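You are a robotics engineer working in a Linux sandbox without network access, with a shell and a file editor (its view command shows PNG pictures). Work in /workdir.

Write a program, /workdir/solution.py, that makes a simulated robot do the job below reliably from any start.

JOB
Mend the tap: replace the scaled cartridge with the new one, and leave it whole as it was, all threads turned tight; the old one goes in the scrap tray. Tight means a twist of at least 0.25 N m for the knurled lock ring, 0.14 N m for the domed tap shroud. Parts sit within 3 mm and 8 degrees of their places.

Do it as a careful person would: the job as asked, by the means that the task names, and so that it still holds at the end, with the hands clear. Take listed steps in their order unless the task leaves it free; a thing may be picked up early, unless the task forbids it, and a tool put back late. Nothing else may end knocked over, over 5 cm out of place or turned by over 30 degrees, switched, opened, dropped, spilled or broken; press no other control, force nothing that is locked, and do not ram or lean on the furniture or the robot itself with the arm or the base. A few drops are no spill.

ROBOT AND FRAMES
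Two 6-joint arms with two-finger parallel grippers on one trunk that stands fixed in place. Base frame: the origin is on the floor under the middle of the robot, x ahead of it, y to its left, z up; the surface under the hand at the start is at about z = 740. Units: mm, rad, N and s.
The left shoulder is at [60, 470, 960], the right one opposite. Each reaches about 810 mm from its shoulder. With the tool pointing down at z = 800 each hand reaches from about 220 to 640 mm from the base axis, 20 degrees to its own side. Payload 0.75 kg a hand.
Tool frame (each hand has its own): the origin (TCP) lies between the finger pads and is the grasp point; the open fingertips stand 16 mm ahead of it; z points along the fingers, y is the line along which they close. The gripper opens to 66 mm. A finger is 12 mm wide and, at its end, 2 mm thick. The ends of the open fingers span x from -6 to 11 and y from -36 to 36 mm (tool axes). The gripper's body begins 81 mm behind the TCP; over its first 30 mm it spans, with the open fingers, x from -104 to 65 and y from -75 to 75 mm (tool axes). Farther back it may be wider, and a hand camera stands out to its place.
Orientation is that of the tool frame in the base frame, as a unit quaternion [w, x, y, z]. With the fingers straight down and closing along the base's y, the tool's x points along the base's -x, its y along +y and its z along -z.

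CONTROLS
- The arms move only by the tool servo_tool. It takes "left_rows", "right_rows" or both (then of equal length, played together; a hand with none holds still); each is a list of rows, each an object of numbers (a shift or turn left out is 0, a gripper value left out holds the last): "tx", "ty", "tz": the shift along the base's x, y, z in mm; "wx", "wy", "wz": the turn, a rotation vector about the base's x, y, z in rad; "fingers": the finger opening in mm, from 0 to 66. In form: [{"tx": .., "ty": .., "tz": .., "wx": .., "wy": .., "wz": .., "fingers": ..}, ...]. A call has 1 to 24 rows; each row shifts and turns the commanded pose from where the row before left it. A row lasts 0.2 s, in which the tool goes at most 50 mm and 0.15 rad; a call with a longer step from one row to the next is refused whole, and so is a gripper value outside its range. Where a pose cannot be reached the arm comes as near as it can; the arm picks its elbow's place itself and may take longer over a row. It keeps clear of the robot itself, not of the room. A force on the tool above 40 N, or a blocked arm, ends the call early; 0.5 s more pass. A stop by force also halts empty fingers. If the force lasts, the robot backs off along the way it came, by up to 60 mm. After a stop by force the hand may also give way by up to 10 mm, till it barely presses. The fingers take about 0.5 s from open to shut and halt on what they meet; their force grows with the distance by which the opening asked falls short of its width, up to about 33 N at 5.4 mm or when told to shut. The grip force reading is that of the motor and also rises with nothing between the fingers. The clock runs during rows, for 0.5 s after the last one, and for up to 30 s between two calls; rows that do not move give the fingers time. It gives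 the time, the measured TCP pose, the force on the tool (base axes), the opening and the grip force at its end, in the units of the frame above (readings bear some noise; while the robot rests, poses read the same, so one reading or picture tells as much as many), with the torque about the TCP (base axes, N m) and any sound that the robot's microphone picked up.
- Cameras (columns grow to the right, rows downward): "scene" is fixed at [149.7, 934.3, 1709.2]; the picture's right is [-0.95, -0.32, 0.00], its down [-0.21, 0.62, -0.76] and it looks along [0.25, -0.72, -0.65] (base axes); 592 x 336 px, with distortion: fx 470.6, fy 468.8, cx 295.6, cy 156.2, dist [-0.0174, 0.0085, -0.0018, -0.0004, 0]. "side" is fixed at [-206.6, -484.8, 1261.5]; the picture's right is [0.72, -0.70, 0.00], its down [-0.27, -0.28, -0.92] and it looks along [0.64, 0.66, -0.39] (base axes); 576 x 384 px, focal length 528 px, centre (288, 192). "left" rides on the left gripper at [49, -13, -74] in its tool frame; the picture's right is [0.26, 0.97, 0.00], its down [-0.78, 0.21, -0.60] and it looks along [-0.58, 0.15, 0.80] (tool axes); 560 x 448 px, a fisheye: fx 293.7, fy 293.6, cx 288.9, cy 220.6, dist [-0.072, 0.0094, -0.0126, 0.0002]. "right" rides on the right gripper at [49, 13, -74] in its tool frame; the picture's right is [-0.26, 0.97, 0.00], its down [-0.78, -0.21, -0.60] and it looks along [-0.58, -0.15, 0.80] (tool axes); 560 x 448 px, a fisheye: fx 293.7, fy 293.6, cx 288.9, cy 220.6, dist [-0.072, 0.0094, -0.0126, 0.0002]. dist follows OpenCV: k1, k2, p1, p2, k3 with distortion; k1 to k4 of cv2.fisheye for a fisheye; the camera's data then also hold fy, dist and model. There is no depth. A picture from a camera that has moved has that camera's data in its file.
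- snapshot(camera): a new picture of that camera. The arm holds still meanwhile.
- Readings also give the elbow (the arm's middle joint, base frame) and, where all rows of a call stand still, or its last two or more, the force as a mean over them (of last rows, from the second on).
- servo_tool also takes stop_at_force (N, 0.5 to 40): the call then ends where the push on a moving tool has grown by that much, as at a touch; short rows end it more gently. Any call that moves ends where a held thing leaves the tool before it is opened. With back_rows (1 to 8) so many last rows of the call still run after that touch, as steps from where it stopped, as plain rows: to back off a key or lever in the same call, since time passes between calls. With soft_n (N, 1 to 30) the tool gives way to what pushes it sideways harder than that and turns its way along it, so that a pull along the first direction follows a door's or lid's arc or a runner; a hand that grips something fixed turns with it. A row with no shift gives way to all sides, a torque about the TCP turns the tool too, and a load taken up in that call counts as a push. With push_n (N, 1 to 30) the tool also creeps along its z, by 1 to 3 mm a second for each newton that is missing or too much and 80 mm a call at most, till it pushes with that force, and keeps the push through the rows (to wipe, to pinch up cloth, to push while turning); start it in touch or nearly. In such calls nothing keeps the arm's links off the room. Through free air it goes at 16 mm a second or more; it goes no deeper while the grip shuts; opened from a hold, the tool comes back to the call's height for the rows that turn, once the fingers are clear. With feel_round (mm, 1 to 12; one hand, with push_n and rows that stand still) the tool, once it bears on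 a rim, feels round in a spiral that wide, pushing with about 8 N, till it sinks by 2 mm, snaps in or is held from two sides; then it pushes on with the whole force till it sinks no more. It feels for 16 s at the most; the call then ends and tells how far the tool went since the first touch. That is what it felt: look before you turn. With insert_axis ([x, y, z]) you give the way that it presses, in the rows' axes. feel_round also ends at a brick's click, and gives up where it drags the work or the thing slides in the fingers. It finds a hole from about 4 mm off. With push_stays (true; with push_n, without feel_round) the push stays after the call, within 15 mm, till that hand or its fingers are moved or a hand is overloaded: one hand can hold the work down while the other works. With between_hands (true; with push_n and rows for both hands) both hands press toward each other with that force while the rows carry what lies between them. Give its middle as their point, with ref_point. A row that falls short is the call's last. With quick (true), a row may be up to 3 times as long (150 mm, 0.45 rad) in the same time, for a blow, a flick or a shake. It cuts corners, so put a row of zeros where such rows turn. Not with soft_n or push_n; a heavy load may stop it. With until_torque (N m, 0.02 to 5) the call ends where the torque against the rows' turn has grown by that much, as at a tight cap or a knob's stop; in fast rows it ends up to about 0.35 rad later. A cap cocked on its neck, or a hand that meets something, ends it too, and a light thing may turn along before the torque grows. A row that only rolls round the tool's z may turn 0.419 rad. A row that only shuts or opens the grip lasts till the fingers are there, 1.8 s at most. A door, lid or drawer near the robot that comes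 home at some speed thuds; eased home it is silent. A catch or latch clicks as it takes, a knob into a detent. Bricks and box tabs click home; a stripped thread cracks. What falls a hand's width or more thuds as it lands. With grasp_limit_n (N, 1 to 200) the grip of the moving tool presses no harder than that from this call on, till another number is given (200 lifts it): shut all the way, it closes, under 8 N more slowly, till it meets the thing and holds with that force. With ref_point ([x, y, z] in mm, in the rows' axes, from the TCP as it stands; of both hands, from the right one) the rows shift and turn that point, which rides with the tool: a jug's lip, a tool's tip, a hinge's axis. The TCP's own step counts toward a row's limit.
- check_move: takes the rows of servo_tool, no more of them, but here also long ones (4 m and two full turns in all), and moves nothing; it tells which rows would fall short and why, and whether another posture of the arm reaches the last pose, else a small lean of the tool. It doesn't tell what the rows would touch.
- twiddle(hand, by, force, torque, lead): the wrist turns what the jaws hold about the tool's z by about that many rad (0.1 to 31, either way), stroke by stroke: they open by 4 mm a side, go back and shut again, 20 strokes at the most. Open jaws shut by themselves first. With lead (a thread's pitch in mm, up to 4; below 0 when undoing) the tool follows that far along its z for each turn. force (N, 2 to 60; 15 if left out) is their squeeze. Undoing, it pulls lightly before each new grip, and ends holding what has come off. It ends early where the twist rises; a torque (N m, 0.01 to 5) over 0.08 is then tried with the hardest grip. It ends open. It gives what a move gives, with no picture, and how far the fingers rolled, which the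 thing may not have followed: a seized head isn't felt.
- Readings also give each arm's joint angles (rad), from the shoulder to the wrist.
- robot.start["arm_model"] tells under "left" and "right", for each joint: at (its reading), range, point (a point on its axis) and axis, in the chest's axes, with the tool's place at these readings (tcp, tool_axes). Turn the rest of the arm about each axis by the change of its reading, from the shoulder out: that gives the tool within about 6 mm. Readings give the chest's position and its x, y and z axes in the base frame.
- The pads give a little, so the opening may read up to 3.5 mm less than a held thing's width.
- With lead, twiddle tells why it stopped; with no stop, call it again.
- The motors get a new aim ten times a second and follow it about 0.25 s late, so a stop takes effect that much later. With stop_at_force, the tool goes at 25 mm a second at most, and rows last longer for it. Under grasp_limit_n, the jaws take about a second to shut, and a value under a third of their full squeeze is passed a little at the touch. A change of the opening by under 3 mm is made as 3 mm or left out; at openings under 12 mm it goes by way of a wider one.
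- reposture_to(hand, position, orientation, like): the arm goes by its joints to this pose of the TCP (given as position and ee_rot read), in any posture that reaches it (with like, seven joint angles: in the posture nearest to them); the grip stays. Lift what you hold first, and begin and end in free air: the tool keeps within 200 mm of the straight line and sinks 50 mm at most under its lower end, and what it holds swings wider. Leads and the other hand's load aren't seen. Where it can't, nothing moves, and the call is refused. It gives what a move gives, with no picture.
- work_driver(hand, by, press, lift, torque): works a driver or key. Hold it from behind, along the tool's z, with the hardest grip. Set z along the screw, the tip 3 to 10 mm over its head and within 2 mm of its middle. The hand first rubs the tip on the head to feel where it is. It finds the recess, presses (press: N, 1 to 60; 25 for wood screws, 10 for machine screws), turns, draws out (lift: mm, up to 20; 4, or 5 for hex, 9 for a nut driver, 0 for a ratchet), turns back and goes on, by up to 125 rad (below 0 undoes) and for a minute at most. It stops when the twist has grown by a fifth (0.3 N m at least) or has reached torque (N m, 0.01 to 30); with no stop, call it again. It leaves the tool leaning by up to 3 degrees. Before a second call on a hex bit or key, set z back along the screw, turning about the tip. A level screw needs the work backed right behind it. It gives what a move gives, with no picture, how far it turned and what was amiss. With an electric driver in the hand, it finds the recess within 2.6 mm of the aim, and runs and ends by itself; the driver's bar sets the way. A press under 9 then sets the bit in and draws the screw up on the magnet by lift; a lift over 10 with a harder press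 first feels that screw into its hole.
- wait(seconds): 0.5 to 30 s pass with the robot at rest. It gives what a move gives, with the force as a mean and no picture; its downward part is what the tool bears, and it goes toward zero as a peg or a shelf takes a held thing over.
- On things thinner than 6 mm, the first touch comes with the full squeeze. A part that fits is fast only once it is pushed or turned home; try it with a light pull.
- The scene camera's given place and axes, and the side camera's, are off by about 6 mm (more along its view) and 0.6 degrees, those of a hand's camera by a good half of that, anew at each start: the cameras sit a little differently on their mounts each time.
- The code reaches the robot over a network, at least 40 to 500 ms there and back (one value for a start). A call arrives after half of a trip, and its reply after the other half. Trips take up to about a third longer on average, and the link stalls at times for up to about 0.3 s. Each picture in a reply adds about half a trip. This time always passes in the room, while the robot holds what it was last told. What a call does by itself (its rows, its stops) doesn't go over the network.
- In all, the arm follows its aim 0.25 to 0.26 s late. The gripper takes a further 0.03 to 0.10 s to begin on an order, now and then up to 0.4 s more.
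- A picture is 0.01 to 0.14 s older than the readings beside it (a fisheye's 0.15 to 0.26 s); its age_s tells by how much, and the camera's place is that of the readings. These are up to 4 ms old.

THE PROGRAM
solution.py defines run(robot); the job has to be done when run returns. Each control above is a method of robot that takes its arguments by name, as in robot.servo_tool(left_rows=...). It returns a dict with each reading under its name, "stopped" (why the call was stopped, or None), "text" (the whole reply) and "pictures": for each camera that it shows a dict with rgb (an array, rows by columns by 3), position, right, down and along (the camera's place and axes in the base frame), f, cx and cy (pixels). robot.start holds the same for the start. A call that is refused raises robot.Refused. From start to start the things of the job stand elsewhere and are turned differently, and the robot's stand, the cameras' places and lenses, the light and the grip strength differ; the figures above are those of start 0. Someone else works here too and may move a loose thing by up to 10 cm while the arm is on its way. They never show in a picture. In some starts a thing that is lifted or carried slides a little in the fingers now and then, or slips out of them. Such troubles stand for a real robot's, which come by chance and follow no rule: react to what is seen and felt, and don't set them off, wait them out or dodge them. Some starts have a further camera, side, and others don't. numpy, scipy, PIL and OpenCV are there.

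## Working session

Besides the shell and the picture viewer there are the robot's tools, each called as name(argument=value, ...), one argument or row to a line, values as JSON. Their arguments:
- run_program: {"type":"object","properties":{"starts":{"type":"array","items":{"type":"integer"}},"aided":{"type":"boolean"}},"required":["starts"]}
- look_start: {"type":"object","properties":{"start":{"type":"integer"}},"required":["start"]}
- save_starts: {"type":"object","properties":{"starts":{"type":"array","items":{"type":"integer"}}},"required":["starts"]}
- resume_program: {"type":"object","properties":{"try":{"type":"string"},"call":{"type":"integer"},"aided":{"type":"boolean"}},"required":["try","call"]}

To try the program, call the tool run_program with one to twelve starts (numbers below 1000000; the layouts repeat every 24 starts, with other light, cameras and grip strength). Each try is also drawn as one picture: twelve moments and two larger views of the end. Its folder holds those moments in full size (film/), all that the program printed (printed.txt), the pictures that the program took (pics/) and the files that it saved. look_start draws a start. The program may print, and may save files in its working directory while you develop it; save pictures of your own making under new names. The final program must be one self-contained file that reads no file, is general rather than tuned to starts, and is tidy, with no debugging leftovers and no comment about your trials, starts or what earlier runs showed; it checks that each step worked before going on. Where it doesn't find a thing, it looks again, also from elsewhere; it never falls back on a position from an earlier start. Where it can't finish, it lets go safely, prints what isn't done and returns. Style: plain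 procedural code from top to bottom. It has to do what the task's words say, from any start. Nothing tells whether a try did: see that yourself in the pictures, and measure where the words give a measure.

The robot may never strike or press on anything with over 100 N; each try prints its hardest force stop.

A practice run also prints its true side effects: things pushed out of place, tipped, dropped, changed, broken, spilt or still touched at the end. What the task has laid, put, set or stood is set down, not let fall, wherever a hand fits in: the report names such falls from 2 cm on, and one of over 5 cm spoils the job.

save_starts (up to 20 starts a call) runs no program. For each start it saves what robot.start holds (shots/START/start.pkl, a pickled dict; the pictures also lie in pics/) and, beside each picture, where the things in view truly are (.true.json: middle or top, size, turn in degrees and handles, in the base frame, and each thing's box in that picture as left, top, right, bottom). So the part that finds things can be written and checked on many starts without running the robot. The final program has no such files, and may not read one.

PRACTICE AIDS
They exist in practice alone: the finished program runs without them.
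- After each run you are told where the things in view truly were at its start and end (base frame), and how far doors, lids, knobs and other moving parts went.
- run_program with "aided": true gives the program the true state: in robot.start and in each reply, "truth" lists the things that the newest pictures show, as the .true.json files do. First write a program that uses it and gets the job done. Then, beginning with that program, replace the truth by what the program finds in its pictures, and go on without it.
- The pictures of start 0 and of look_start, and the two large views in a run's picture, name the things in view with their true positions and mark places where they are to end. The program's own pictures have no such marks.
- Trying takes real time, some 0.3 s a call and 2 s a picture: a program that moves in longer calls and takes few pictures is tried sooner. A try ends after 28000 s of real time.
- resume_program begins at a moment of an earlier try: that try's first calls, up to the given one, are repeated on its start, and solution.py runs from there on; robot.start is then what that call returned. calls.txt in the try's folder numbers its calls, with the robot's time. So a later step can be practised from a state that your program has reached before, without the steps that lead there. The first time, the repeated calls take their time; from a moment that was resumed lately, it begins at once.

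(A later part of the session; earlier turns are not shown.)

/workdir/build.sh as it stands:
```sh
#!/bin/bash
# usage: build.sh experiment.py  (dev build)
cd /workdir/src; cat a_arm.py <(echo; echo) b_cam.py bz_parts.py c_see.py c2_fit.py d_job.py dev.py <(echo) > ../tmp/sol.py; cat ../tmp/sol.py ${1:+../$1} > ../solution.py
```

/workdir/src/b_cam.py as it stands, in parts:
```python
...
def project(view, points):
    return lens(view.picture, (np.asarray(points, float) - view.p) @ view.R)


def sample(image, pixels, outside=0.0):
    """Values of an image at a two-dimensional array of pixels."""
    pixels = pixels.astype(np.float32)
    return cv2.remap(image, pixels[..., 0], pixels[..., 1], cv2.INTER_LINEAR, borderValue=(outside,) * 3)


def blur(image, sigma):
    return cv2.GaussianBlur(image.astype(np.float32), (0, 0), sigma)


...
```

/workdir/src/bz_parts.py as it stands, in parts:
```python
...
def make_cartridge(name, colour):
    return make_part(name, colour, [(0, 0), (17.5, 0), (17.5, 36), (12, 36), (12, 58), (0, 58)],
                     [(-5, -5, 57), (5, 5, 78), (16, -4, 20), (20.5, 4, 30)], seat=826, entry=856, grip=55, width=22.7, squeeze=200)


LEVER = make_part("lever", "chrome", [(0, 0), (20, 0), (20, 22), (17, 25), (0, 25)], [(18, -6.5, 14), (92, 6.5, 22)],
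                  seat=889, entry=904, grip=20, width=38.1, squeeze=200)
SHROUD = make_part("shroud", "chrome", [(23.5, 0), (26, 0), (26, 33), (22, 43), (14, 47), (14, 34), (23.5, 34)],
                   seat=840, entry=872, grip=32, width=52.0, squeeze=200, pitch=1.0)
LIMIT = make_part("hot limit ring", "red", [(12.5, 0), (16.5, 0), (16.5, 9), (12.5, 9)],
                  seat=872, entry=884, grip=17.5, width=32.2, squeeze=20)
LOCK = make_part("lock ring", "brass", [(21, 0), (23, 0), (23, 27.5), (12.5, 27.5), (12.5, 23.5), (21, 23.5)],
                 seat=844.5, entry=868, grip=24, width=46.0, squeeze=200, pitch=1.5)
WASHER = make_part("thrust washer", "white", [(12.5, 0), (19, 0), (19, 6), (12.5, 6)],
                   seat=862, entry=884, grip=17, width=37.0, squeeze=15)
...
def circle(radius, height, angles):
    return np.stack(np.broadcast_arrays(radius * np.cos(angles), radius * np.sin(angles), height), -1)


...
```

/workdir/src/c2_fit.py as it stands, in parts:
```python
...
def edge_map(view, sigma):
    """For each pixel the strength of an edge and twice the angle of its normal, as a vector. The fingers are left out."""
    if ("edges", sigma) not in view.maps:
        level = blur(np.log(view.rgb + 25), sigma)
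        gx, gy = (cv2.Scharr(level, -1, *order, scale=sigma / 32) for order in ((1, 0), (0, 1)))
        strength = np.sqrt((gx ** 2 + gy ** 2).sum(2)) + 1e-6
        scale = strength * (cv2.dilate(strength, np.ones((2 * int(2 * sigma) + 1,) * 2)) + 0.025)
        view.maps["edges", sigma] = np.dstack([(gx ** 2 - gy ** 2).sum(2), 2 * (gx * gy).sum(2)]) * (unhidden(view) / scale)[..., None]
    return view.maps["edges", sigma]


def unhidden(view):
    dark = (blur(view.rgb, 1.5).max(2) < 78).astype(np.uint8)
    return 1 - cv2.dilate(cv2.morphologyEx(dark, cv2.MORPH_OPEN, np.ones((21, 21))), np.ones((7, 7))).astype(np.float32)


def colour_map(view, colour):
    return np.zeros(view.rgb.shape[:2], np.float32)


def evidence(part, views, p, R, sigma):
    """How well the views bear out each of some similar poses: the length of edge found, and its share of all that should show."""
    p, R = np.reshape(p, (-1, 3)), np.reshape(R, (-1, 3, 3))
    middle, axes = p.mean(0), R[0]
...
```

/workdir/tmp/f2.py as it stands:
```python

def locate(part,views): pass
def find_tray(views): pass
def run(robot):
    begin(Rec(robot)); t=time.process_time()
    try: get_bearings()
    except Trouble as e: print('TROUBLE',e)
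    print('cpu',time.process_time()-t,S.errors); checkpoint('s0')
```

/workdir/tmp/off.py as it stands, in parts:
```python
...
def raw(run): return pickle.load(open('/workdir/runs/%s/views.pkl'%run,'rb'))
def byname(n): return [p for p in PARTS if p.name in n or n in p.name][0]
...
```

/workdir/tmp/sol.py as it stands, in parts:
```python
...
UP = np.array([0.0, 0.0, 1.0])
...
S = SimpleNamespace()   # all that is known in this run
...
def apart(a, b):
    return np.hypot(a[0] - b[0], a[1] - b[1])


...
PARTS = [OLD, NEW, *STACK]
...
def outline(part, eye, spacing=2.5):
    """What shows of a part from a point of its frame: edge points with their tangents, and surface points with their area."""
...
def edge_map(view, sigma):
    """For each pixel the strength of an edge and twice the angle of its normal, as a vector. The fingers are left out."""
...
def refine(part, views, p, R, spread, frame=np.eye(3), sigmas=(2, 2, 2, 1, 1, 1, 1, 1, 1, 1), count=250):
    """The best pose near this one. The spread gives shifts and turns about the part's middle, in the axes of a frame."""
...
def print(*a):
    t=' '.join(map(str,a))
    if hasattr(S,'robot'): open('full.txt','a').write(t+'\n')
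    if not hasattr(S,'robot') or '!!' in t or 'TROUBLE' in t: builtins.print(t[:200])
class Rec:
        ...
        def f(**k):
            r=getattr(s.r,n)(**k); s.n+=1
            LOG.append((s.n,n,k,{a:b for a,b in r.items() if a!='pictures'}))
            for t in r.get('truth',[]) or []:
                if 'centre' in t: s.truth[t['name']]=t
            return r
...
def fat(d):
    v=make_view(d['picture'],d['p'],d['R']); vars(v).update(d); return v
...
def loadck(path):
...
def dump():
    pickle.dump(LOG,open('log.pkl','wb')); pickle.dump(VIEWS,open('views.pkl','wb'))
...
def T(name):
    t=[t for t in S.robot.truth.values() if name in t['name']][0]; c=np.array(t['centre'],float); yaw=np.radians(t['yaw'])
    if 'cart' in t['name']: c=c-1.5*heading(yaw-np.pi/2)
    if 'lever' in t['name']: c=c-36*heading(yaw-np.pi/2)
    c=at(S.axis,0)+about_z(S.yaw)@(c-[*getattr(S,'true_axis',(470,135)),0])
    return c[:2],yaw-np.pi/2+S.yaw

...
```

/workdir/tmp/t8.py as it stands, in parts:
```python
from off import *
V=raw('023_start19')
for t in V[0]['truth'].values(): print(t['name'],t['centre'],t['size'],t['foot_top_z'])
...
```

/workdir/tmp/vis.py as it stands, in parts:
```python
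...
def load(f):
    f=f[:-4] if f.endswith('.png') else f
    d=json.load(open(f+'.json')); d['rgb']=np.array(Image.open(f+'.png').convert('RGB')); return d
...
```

View /workdir/tmp/a.png

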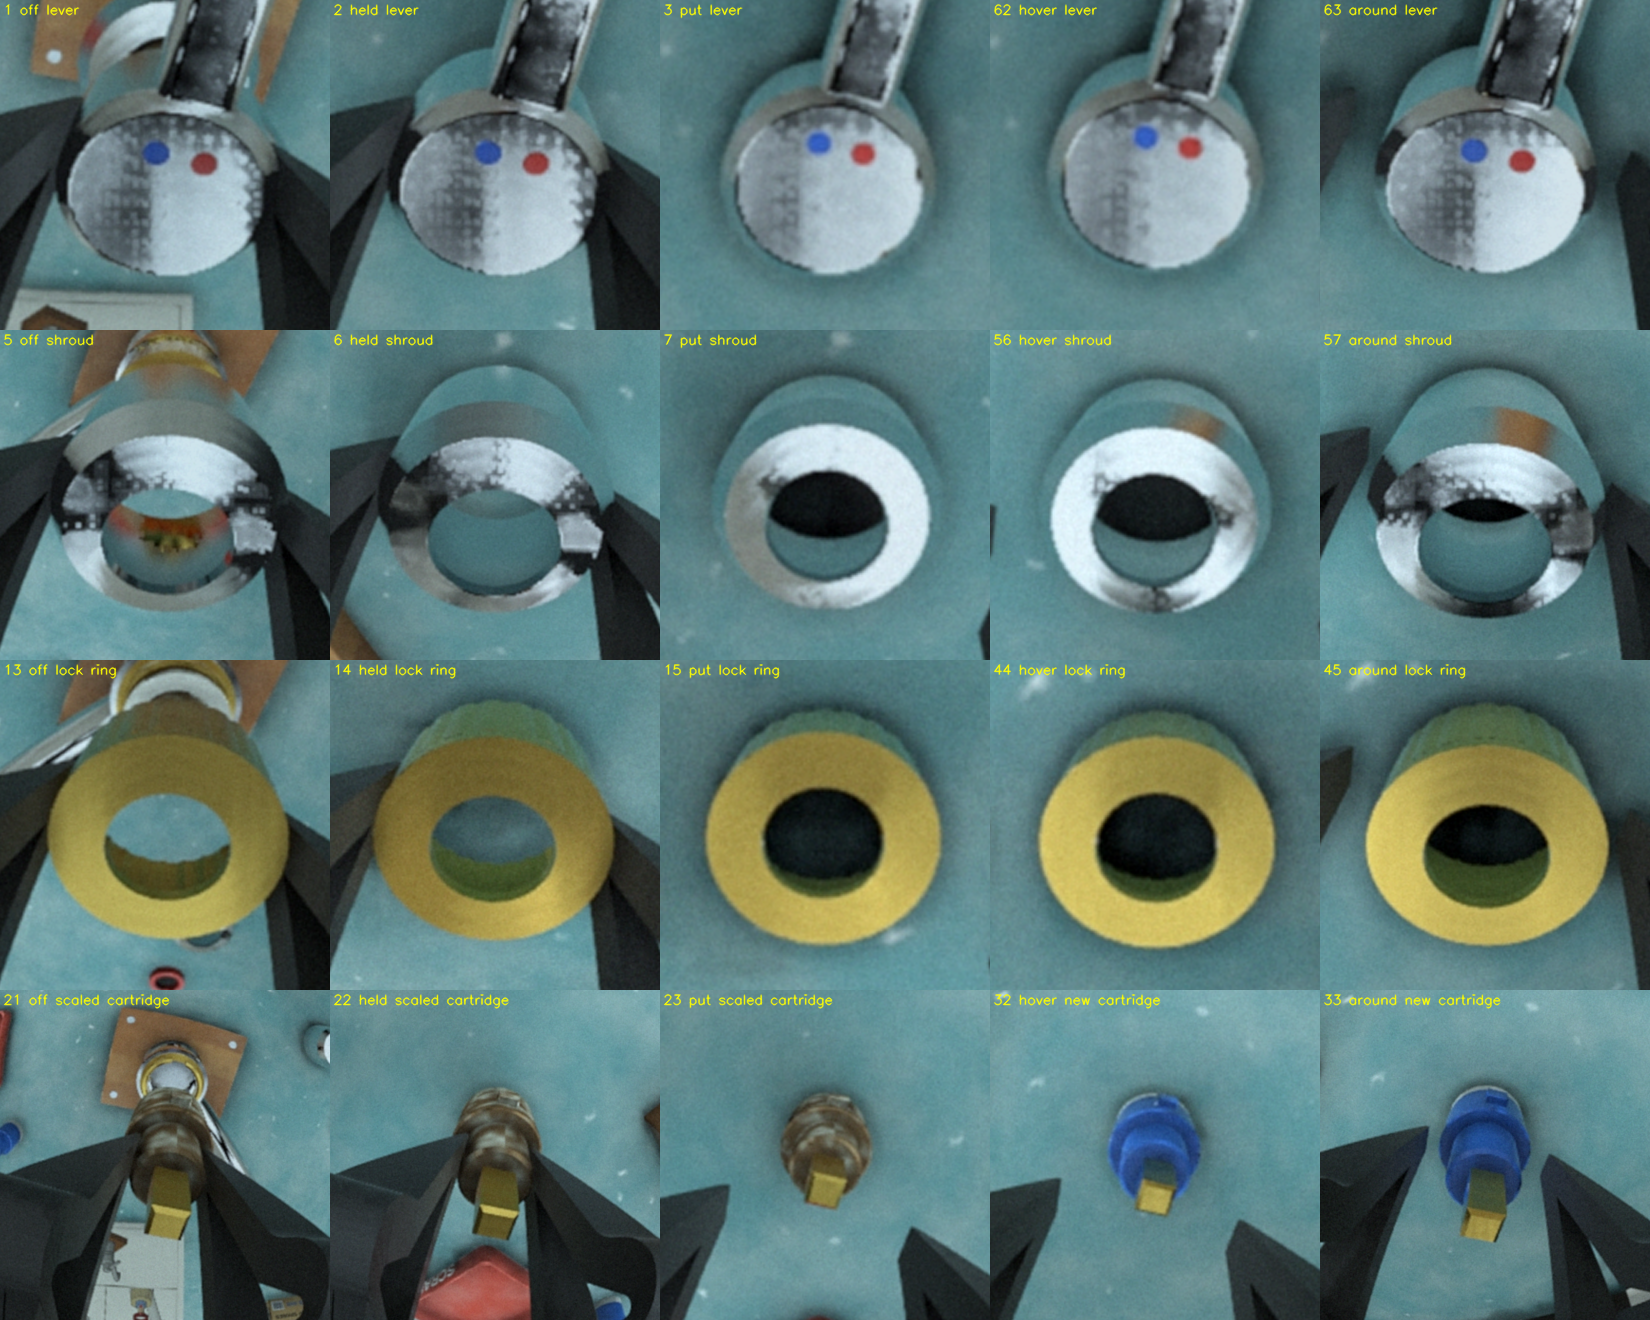

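```bash
cd /workdir/tmp; cat > t9.py <<'E'
from off import *
import sys
runs=['022_start0','023_start16','023_start19','023_start20','023_start7','023_start8']
groups={p.name:[] for p in PARTS}
for run in runs:
    V=raw(run); open_={}
    for d in V:
        if ' ' not in d['tag']: continue
        kind,name=d['tag'].split(' ',1); part=byname(name)
        if kind in('put','hover','around'):
            p,R,place,_=d['parts'][part.name]
            if place!='table': continue
            g=open_.get(part.name)
            if g is None or apart(g[0],p)>8: g=[p,R,[]]; open_[part.name]=g; groups[part.name].append(g)
            g[2].append(d)
pickle.dump(groups,open('groups.pkl','wb'))
for part in PARTS:
    G=[(p,R,[fat(d) for d in ds]) for p,R,ds in groups[part.name] if len(ds)>=2][:6]
    fits=[refine(part,vs,p,R,[2,2,0.01,0.001,0.001,0.05]) for p,R,vs in G]
    print(part.name,len(G),[round(f[2],2) for f in fits])
    for r0,z0 in part.profile:
        if not r0: continue
        dr,dz=np.meshgrid(np.arange(-2.5,2.6,0.1),np.arange(-5,5.1,0.25),indexing='ij'); tot=0; n=0
        for (p,R,_),(_,_,vs) in zip(fits,G):
            for v in vs:
                pts,tan,_,_=outline(part,(v.p-p)@R,1.5)
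                m=(abs(np.hypot(pts[:,0],pts[:,1])-r0)<1e-3)&(abs(pts[:,2]-z0)<1e-3)
                if not m.any(): continue
                pts,tan=pts[m],tan[m]
                du,dv=(project(v,p+(pts+.5*tan)@R.T)-project(v,p+(pts-.5*tan)@R.T)).T; w=np.hypot(du,dv)
                P=pts[None]+dr.reshape(-1,1,1)*(pts*[1,1,0]/r0)[None]+dz.reshape(-1,1,1)*UP
                e=sample(edge_map(v,1),project(v,p+P@R.T))
                tot=tot+e[...,0]@((dv*dv-du*du)/w)-e[...,1]@(2*du*dv/w); n+=w.sum()
        if n:
            tot=(tot/n).reshape(dr.shape); k=np.unravel_index(tot.argmax(),tot.shape); k0=tot[:,20].argmax()
            print('   (%.1f,%.1f) -> (%.1f,%.2f) %.2f; at z0: r=%.1f %.2f  len %d'%(r0,z0,r0+dr[k],z0+dz[k],tot[k],r0+dr[k0,0],tot[k0,20],n))
E
python3 t9.py
```

```text
scaled cartridge 6 [np.float64(0.36), np.float64(0.34), np.float64(0.35), np.float64(0.36), np.float64(0.12), np.float64(0.22)]
   (17.5,0.0) -> (20.0,-5.00) 0.37; at z0: r=20.0 0.33  len 972
   (17.5,36.0) -> (17.4,35.50) 0.30; at z0: r=17.4 0.30  len 1831
   (12.0,36.0) -> (12.0,39.00) 0.19; at z0: r=11.6 0.17  len 901
   (12.0,58.0) -> (11.8,57.25) 0.30; at z0: r=11.7 0.27  len 1661
new cartridge 5 [np.float64(0.44), np.float64(0.43), np.float64(0.5), np.float64(0.43), np.float64(0.42)]
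   (17.5,0.0) -> (20.0,0.50) 0.57; at z0: r=20.0 0.57  len 659
   (17.5,36.0) -> (17.2,35.75) 0.50; at z0: r=17.2 0.50  len 1247
   (12.0,36.0) -> (12.1,38.25) 0.47; at z0: r=11.9 0.44  len 632
   (12.0,58.0) -> (11.8,57.00) 0.46; at z0: r=11.8 0.41  len 1126
thrust washer 4 [np.float64(0.58), np.float64(0.58), np.float64(0.6), np.float64(0.55)]
   (12.5,0.0) -> (12.3,5.00) 0.76; at z0: r=10.0 0.61  len 875
   (19.0,0.0) -> (19.4,5.00) 0.78; at z0: r=19.2 0.58  len 1055
   (19.0,6.0) -> (19.6,6.25) 0.83; at z0: r=19.6 0.82  len 2321
   (12.5,6.0) -> (12.2,5.50) 0.81; at z0: r=12.2 0.79  len 1543
lock ring 4 [np.float64(0.26), np.float64(0.29), np.float64(0.28), np.float64(0.26)]
   (21.0,0.0) -> (23.4,5.00) 0.04; at z0: r=19.6 0.00  len 578
   (23.0,0.0) -> (25.5,-3.50) 0.51; at z0: r=25.5 0.50  len 1059
   (23.0,27.5) -> (23.7,28.50) 0.53; at z0: r=23.9 0.47  len 2944
   (12.5,27.5) -> (12.1,28.75) 0.18; at z0: r=12.9 0.18  len 1619
   (12.5,23.5) -> (12.2,28.50) 0.29; at z0: r=15.0 0.14  len 976
hot limit ring 4 [np.float64(0.49), np.float64(0.54), np.float64(0.54), np.float64(0.51)]
   (12.5,0.0) -> (12.2,1.00) 0.44; at z0: r=12.5 0.43  len 811
   (16.5,0.0) -> (19.0,-1.00) 0.56; at z0: r=19.0 0.55  len 931
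   (16.5,9.0) -> (17.0,9.00) 0.66; at z0: r=17.0 0.66  len 2055
   (12.5,9.0) -> (12.4,9.50) 0.59; at z0: r=12.3 0.59  len 1559
shroud 4 [np.float64(0.28), np.float64(0.3), np.float64(0.29), np.float64(0.29)]
   (23.5,0.0) -> (26.0,-1.75) 0.23; at z0: r=24.8 0.22  len 591
   (26.0,0.0) -> (26.4,-1.75) 0.62; at z0: r=26.6 0.61  len 1011
   (26.0,33.0) -> (26.4,34.75) 0.37; at z0: r=26.3 0.32  len 2175
   (22.0,43.0) -> (22.6,44.50) 0.43; at z0: r=23.4 0.32  len 2836
   (14.0,47.0) -> (13.6,47.25) 0.33; at z0: r=13.7 0.33  len 1859
   (14.0,34.0) -> (15.8,38.50) 0.28; at z0: r=16.5 0.17  len 883
lever 4 [np.float64(0.41), np.float64(0.48), np.float64(0.46), np.float64(0.46)]
   (20.0,0.0) -> (20.1,1.00) 0.69; at z0: r=20.0 0.67  len 684
   (20.0,22.0) -> (17.5,25.00) 0.44; at z0: r=19.9 0.38  len 2497
   (17.0,25.0) -> (17.2,25.25) 0.52; at z0: r=17.2 0.51  len 2191
```

```bash
cd /workdir; python3 - <<'E'
s=open('src/c2_fit.py').read()
s=s.replace("level = blur(np.log(view.rgb + 25), sigma)","level = blur(view.rgb / 150, sigma)")
open('src/c2_fit.py','w').write(s)
E
./build.sh tmp/f2.py; cd tmp; python3 t9.py | sed 's/np.float64//g'
```

```text
scaled cartridge 6 [(0.36), (0.34), (0.35), (0.35), (0.12), (0.22)]
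   (17.5,0.0) -> (20.0,-5.00) 0.36; at z0: r=20.0 0.32  len 970
   (17.5,36.0) -> (17.4,35.75) 0.29; at z0: r=17.4 0.29  len 1831
   (12.0,36.0) -> (12.0,39.25) 0.17; at z0: r=11.5 0.15  len 903
   (12.0,58.0) -> (11.8,57.50) 0.29; at z0: r=11.7 0.28  len 1662
new cartridge 5 [(0.42), (0.42), (0.47), (0.42), (0.41)]
   (17.5,0.0) -> (17.5,3.25) 0.62; at z0: r=20.0 0.52  len 657
   (17.5,36.0) -> (17.3,35.50) 0.48; at z0: r=17.3 0.47  len 1250
   (12.0,36.0) -> (11.9,36.75) 0.46; at z0: r=11.7 0.44  len 634
   (12.0,58.0) -> (11.8,57.25) 0.48; at z0: r=11.8 0.41  len 1130
thrust washer 4 [(0.59), (0.61), (0.62), (0.57)]
   (12.5,0.0) -> (12.5,5.00) 0.75; at z0: r=10.0 0.52  len 875
   (19.0,0.0) -> (19.3,5.00) 0.81; at z0: r=19.2 0.53  len 1051
   (19.0,6.0) -> (19.5,6.25) 0.85; at z0: r=19.5 0.84  len 2322
   (12.5,6.0) -> (12.3,5.75) 0.80; at z0: r=12.3 0.79  len 1544
lock ring 4 [(0.26), (0.3), (0.29), (0.26)]
   (21.0,0.0) -> (23.4,5.00) 0.04; at z0: r=19.7 0.00  len 581
   (23.0,0.0) -> (23.4,1.50) 0.46; at z0: r=23.2 0.46  len 1061
   (23.0,27.5) -> (23.7,28.50) 0.54; at z0: r=23.9 0.49  len 2944
   (12.5,27.5) -> (12.5,28.00) 0.21; at z0: r=12.9 0.20  len 1619
   (12.5,23.5) -> (12.2,28.50) 0.33; at z0: r=15.0 0.15  len 974
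hot limit ring 4 [(0.51), (0.55), (0.56), (0.52)]
   (12.5,0.0) -> (13.7,5.00) 0.43; at z0: r=12.6 0.36  len 813
   (16.5,0.0) -> (19.0,-2.25) 0.51; at z0: r=19.0 0.49  len 928
   (16.5,9.0) -> (16.9,9.00) 0.67; at z0: r=16.9 0.67  len 2055
   (12.5,9.0) -> (12.5,9.50) 0.62; at z0: r=12.5 0.62  len 1559
shroud 4 [(0.28), (0.31), (0.29), (0.29)]
   (23.5,0.0) -> (25.2,-0.25) 0.23; at z0: r=25.0 0.23  len 592
   (26.0,0.0) -> (26.7,0.00) 0.64; at z0: r=26.7 0.64  len 1011
   (26.0,33.0) -> (26.5,35.00) 0.39; at z0: r=26.4 0.33  len 2174
   (22.0,43.0) -> (22.6,44.50) 0.50; at z0: r=23.2 0.35  len 2836
   (14.0,47.0) -> (13.5,47.25) 0.38; at z0: r=13.6 0.37  len 1859
   (14.0,34.0) -> (15.3,39.00) 0.27; at z0: r=16.5 0.17  len 885
lever 4 [(0.41), (0.47), (0.46), (0.46)]
   (20.0,0.0) -> (20.1,1.25) 0.67; at z0: r=19.9 0.65  len 685
   (20.0,22.0) -> (17.5,24.75) 0.43; at z0: r=19.8 0.36  len 2496
   (17.0,25.0) -> (17.1,25.25) 0.52; at z0: r=17.2 0.51  len 2190
```

```bash
cd /workdir; python3 - <<'E'
s=open('src/bz_parts.py').read()
s=s.replace("[(0, 0), (17.5, 0), (17.5, 36), (12, 36), (12, 58), (0, 58)]","[(0, 0), (17.4, 0), (17.4, 36), (11.8, 36), (11.8, 57.5), (0, 57.5)]")
s=s.replace("[(0, 0), (20, 0), (20, 22), (17, 25), (0, 25)]","[(0, 0), (20, 0), (20, 21), (17.2, 25), (0, 25)]")
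s=s.replace("[(23.5, 0), (26, 0), (26, 33), (22, 43), (14, 47), (14, 34), (23.5, 34)]","[(24.3, 0), (26.5, 0), (26.5, 35), (22.6, 44.3), (13.5, 47.2), (13.5, 34), (24.3, 34)]")
s=s.replace("[(12.5, 0), (16.5, 0), (16.5, 9), (12.5, 9)]","[(12.4, 0), (16.9, 0), (16.9, 9), (12.4, 9)]")
s=s.replace("[(21, 0), (23, 0), (23, 27.5), (12.5, 27.5), (12.5, 23.5), (21, 23.5)]","[(21, 0), (23.5, 0), (23.7, 28), (12.4, 28), (12.4, 20), (21, 20)]")
s=s.replace("[(12.5, 0), (19, 0), (19, 6), (12.5, 6)]","[(12.3, 0), (19.5, 0), (19.5, 6), (12.3, 6)]")
open('src/bz_parts.py','w').write(s)
s=open('src/c2_fit.py').read()
a=s.index('def unhidden'); b=s.index('def colour_map')
s=s[:a]+'''def unhidden(view):
    """Where the fingers, which are dark and reach in from the rim, leave the picture free."""
    if "free" not in view.maps:
        dark = (blur(view.rgb, 1.5).max(2) < 78).astype(np.uint8)
        labels = cv2.connectedComponents(cv2.morphologyEx(dark, cv2.MORPH_OPEN, np.ones((21, 21))))[1]
        fingers = np.isin(labels, labels[-1][labels[-1] > 0]).astype(np.uint8)
        fingers = cv2.dilate(fingers, np.ones((31, 31))) & dark
        view.maps["free"] = 1 - cv2.dilate(fingers, np.ones((7, 7))).astype(np.float32)
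    return view.maps["free"]


'''+s[b:]
open('src/c2_fit.py','w').write(s)
E
./build.sh tmp/f2.py; cd tmp; sed -i 's/np.arange(-5,5.1,0.25)/np.arange(-10,10.1,0.5)/' t9.py; python3 t9.py | sed 's/np.float64//g'
cat > t10.py <<'E'
from off import *
groups=pickle.load(open('groups.pkl','rb'))
def uvl(c): 
    r,g,b=np.moveaxis(np.log(c+8),-1,0); return np.stack([r-g,g-b,g-np.log(153)],-1)
im=np.zeros((500,1600,3),np.uint8)
def plot(c,col):
    x=uvl(c)
    for a in x[::max(1,len(x)//1500)]:
        cv2.circle(im,(int(400+300*a[0]),int(250-200*a[1])),1,col,-1); cv2.circle(im,(int(1200+300*a[0]),int(150-200*a[2])),1,col,-1)
cols=dict(zip([p.name for p in PARTS],[(150,90,30),(50,80,255),(255,255,255),(255,255,0),(255,0,0),(255,0,255),(0,255,0)]))
for part in PARTS:
    C=[]
    for p,R,ds in groups[part.name][:8]:
        vs=[fat(d) for d in ds]; p,R,s=refine(part,vs,p,R,[2,2,0.01,0.001,0.001,0.05])
        for v in vs:
            sk,ar=outline(part,(v.p-p)@R,1.2)[2:]; c=sample(v.rgb,project(v,p+sk@R.T)[None])[0]; C.append(c[np.random.rand(len(c))<ar/ar.max()])
    C=np.vstack(C); print(part.name,np.percentile(uvl(C),[5,25,50,75,95],axis=0).T.round(2).tolist()); plot(C,cols[part.name])
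W=[];Tr=[];Tb=[]
for n in (4,5,7,8,9,13,14,17,18,21,30,47):
    loadck('/workdir/runs/024_start%d/ck_s0.pkl'%n)
    for v in S.views[:8]:
        c=v.rgb[::4,::4].reshape(-1,3); x=uvl(c); Tb.append(c[v.bare[::4,::4].ravel()>0][::50]); W.append(c[(x[:,0]>0)][::10])
plot(np.vstack(Tb),(0,200,200)); plot(np.vstack(W),(120,120,120)); print('table',np.percentile(uvl(np.vstack(Tb)),[1,25,50,75,99],axis=0).T.round(2).tolist())
for k in np.arange(-1,1.1,0.2):
    for x0 in (400,1200): cv2.line(im,(int(x0+300*k),0),(int(x0+300*k),500),(70,70,70) if abs(k)>0.01 else (160,160,160))
    cv2.line(im,(0,int(250-200*k)),(799,int(250-200*k)),(70,70,70) if abs(k)>0.01 else (160,160,160)); cv2.line(im,(800,int(150-200*k)),(1599,int(150-200*k)),(70,70,70) if abs(k)>0.01 else (160,160,160))
Image.fromarray(im).save('a.png')
E
python3 t10.py
```

```text
scaled cartridge 6 [(0.4), (0.41), (0.43), (0.43), (0.12), (0.22)]
   (17.4,0.0) -> (19.9,0.50) 0.41; at z0: r=19.9 0.41  len 981
   (17.4,36.0) -> (17.3,35.50) 0.35; at z0: r=17.3 0.35  len 1826
   (11.8,36.0) -> (11.8,37.50) 0.27; at z0: r=11.5 0.25  len 897
   (11.8,57.5) -> (11.8,57.50) 0.35; at z0: r=11.8 0.35  len 1624
new cartridge 5 [(0.48), (0.45), (0.49), (0.44), (0.43)]
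   (17.4,0.0) -> (17.5,3.50) 0.61; at z0: r=19.9 0.51  len 660
   (17.4,36.0) -> (17.3,35.50) 0.47; at z0: r=17.3 0.47  len 1250
   (11.8,36.0) -> (11.8,36.50) 0.44; at z0: r=11.7 0.43  len 629
   (11.8,57.5) -> (11.8,57.50) 0.47; at z0: r=11.8 0.47  len 1103
thrust washer 4 [(0.71), (0.7), (0.73), (0.69)]
   (12.3,0.0) -> (12.2,5.50) 0.77; at z0: r=9.8 0.55  len 842
   (19.5,0.0) -> (19.6,6.00) 0.83; at z0: r=19.3 0.53  len 1073
   (19.5,6.0) -> (19.6,6.00) 0.83; at z0: r=19.6 0.83  len 2377
   (12.3,6.0) -> (12.3,5.50) 0.79; at z0: r=12.3 0.76  len 1513
lock ring 4 [(0.64), (0.66), (0.64), (0.64)]
   (21.0,0.0) -> (19.9,3.00) 0.69; at z0: r=21.7 0.65  len 501
   (23.5,0.0) -> (24.0,2.00) 0.61; at z0: r=23.7 0.58  len 1067
   (23.7,28.0) -> (23.9,27.50) 0.74; at z0: r=23.9 0.74  len 3039
   (12.4,28.0) -> (12.3,27.50) 0.83; at z0: r=12.3 0.82  len 1592
   (12.4,20.0) -> (12.2,28.00) 0.84; at z0: r=12.4 0.32  len 811
hot limit ring 4 [(0.54), (0.57), (0.58), (0.59)]
   (12.4,0.0) -> (12.2,9.50) 0.67; at z0: r=12.5 0.47  len 780
   (16.9,0.0) -> (16.9,9.00) 0.57; at z0: r=19.4 0.48  len 970
   (16.9,9.0) -> (16.9,9.00) 0.62; at z0: r=16.9 0.62  len 2083
   (12.4,9.0) -> (12.4,9.00) 0.68; at z0: r=12.4 0.68  len 1529
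shroud 4 [(0.54), (0.55), (0.54), (0.55)]
   (24.3,0.0) -> (23.7,2.00) 0.79; at z0: r=24.8 0.76  len 550
   (26.5,0.0) -> (27.0,1.50) 0.78; at z0: r=26.9 0.77  len 1037
   (26.5,35.0) -> (26.8,35.50) 0.43; at z0: r=26.8 0.42  len 2317
   (22.6,44.3) -> (22.5,44.30) 0.67; at z0: r=22.5 0.67  len 2921
   (13.5,47.2) -> (13.3,47.20) 0.69; at z0: r=13.3 0.69  len 1798
   (13.5,34.0) -> (14.5,43.00) 0.46; at z0: r=13.2 0.18  len 842
lever 4 [(0.42), (0.49), (0.45), (0.48)]
   (20.0,0.0) -> (20.2,1.00) 0.65; at z0: r=20.0 0.64  len 685
   (20.0,21.0) -> (17.5,24.50) 0.46; at z0: r=19.9 0.40  len 2206
   (17.2,25.0) -> (17.2,25.00) 0.51; at z0: r=17.2 0.51  len 2219
scaled cartridge [[-0.34, -0.03, 0.04, 0.1, 0.15], [-0.03, 0.12, 0.2, 0.26, 0.35], [-1.19, -0.88, -0.68, -0.44, -0.11]]
new cartridge [[-0.68, -0.56, -0.49, -0.39, -0.21], [-0.63, -0.56, -0.5, -0.4, -0.02], [-1.1, -0.87, -0.69, -0.53, -0.31]]
thrust washer [[-0.18, -0.11, -0.1, -0.09, -0.07], [-0.01, -0.0, 0.0, 0.01, 0.02], [-0.63, 0.31, 0.39, 0.44, 0.53]]
lock ring [[-0.27, -0.03, 0.08, 0.1, 0.12], [0.19, 0.59, 0.63, 0.65, 0.71], [-0.76, -0.23, 0.04, 0.2, 0.29]]
hot limit ring [[0.16, 0.53, 0.75, 0.82, 0.9], [-0.03, -0.01, 0.01, 0.02, 0.05], [-1.45, -1.0, -0.73, -0.62, -0.52]]
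shroud [[-0.45, -0.38, -0.28, -0.1, -0.07], [-0.07, -0.05, -0.04, -0.02, 0.02], [-0.67, -0.23, -0.11, 0.28, 0.6]]
lever [[-0.38, -0.11, -0.1, -0.09, -0.06], [-0.07, -0.06, -0.05, -0.03, 0.01], [-0.56, -0.23, -0.04, 0.3, 0.43]]
table [[-0.44, -0.37, -0.34, -0.31, -0.18], [-0.06, -0.04, -0.03, -0.03, -0.0], [-0.5, -0.08, -0.01, 0.05, 0.17]]
```

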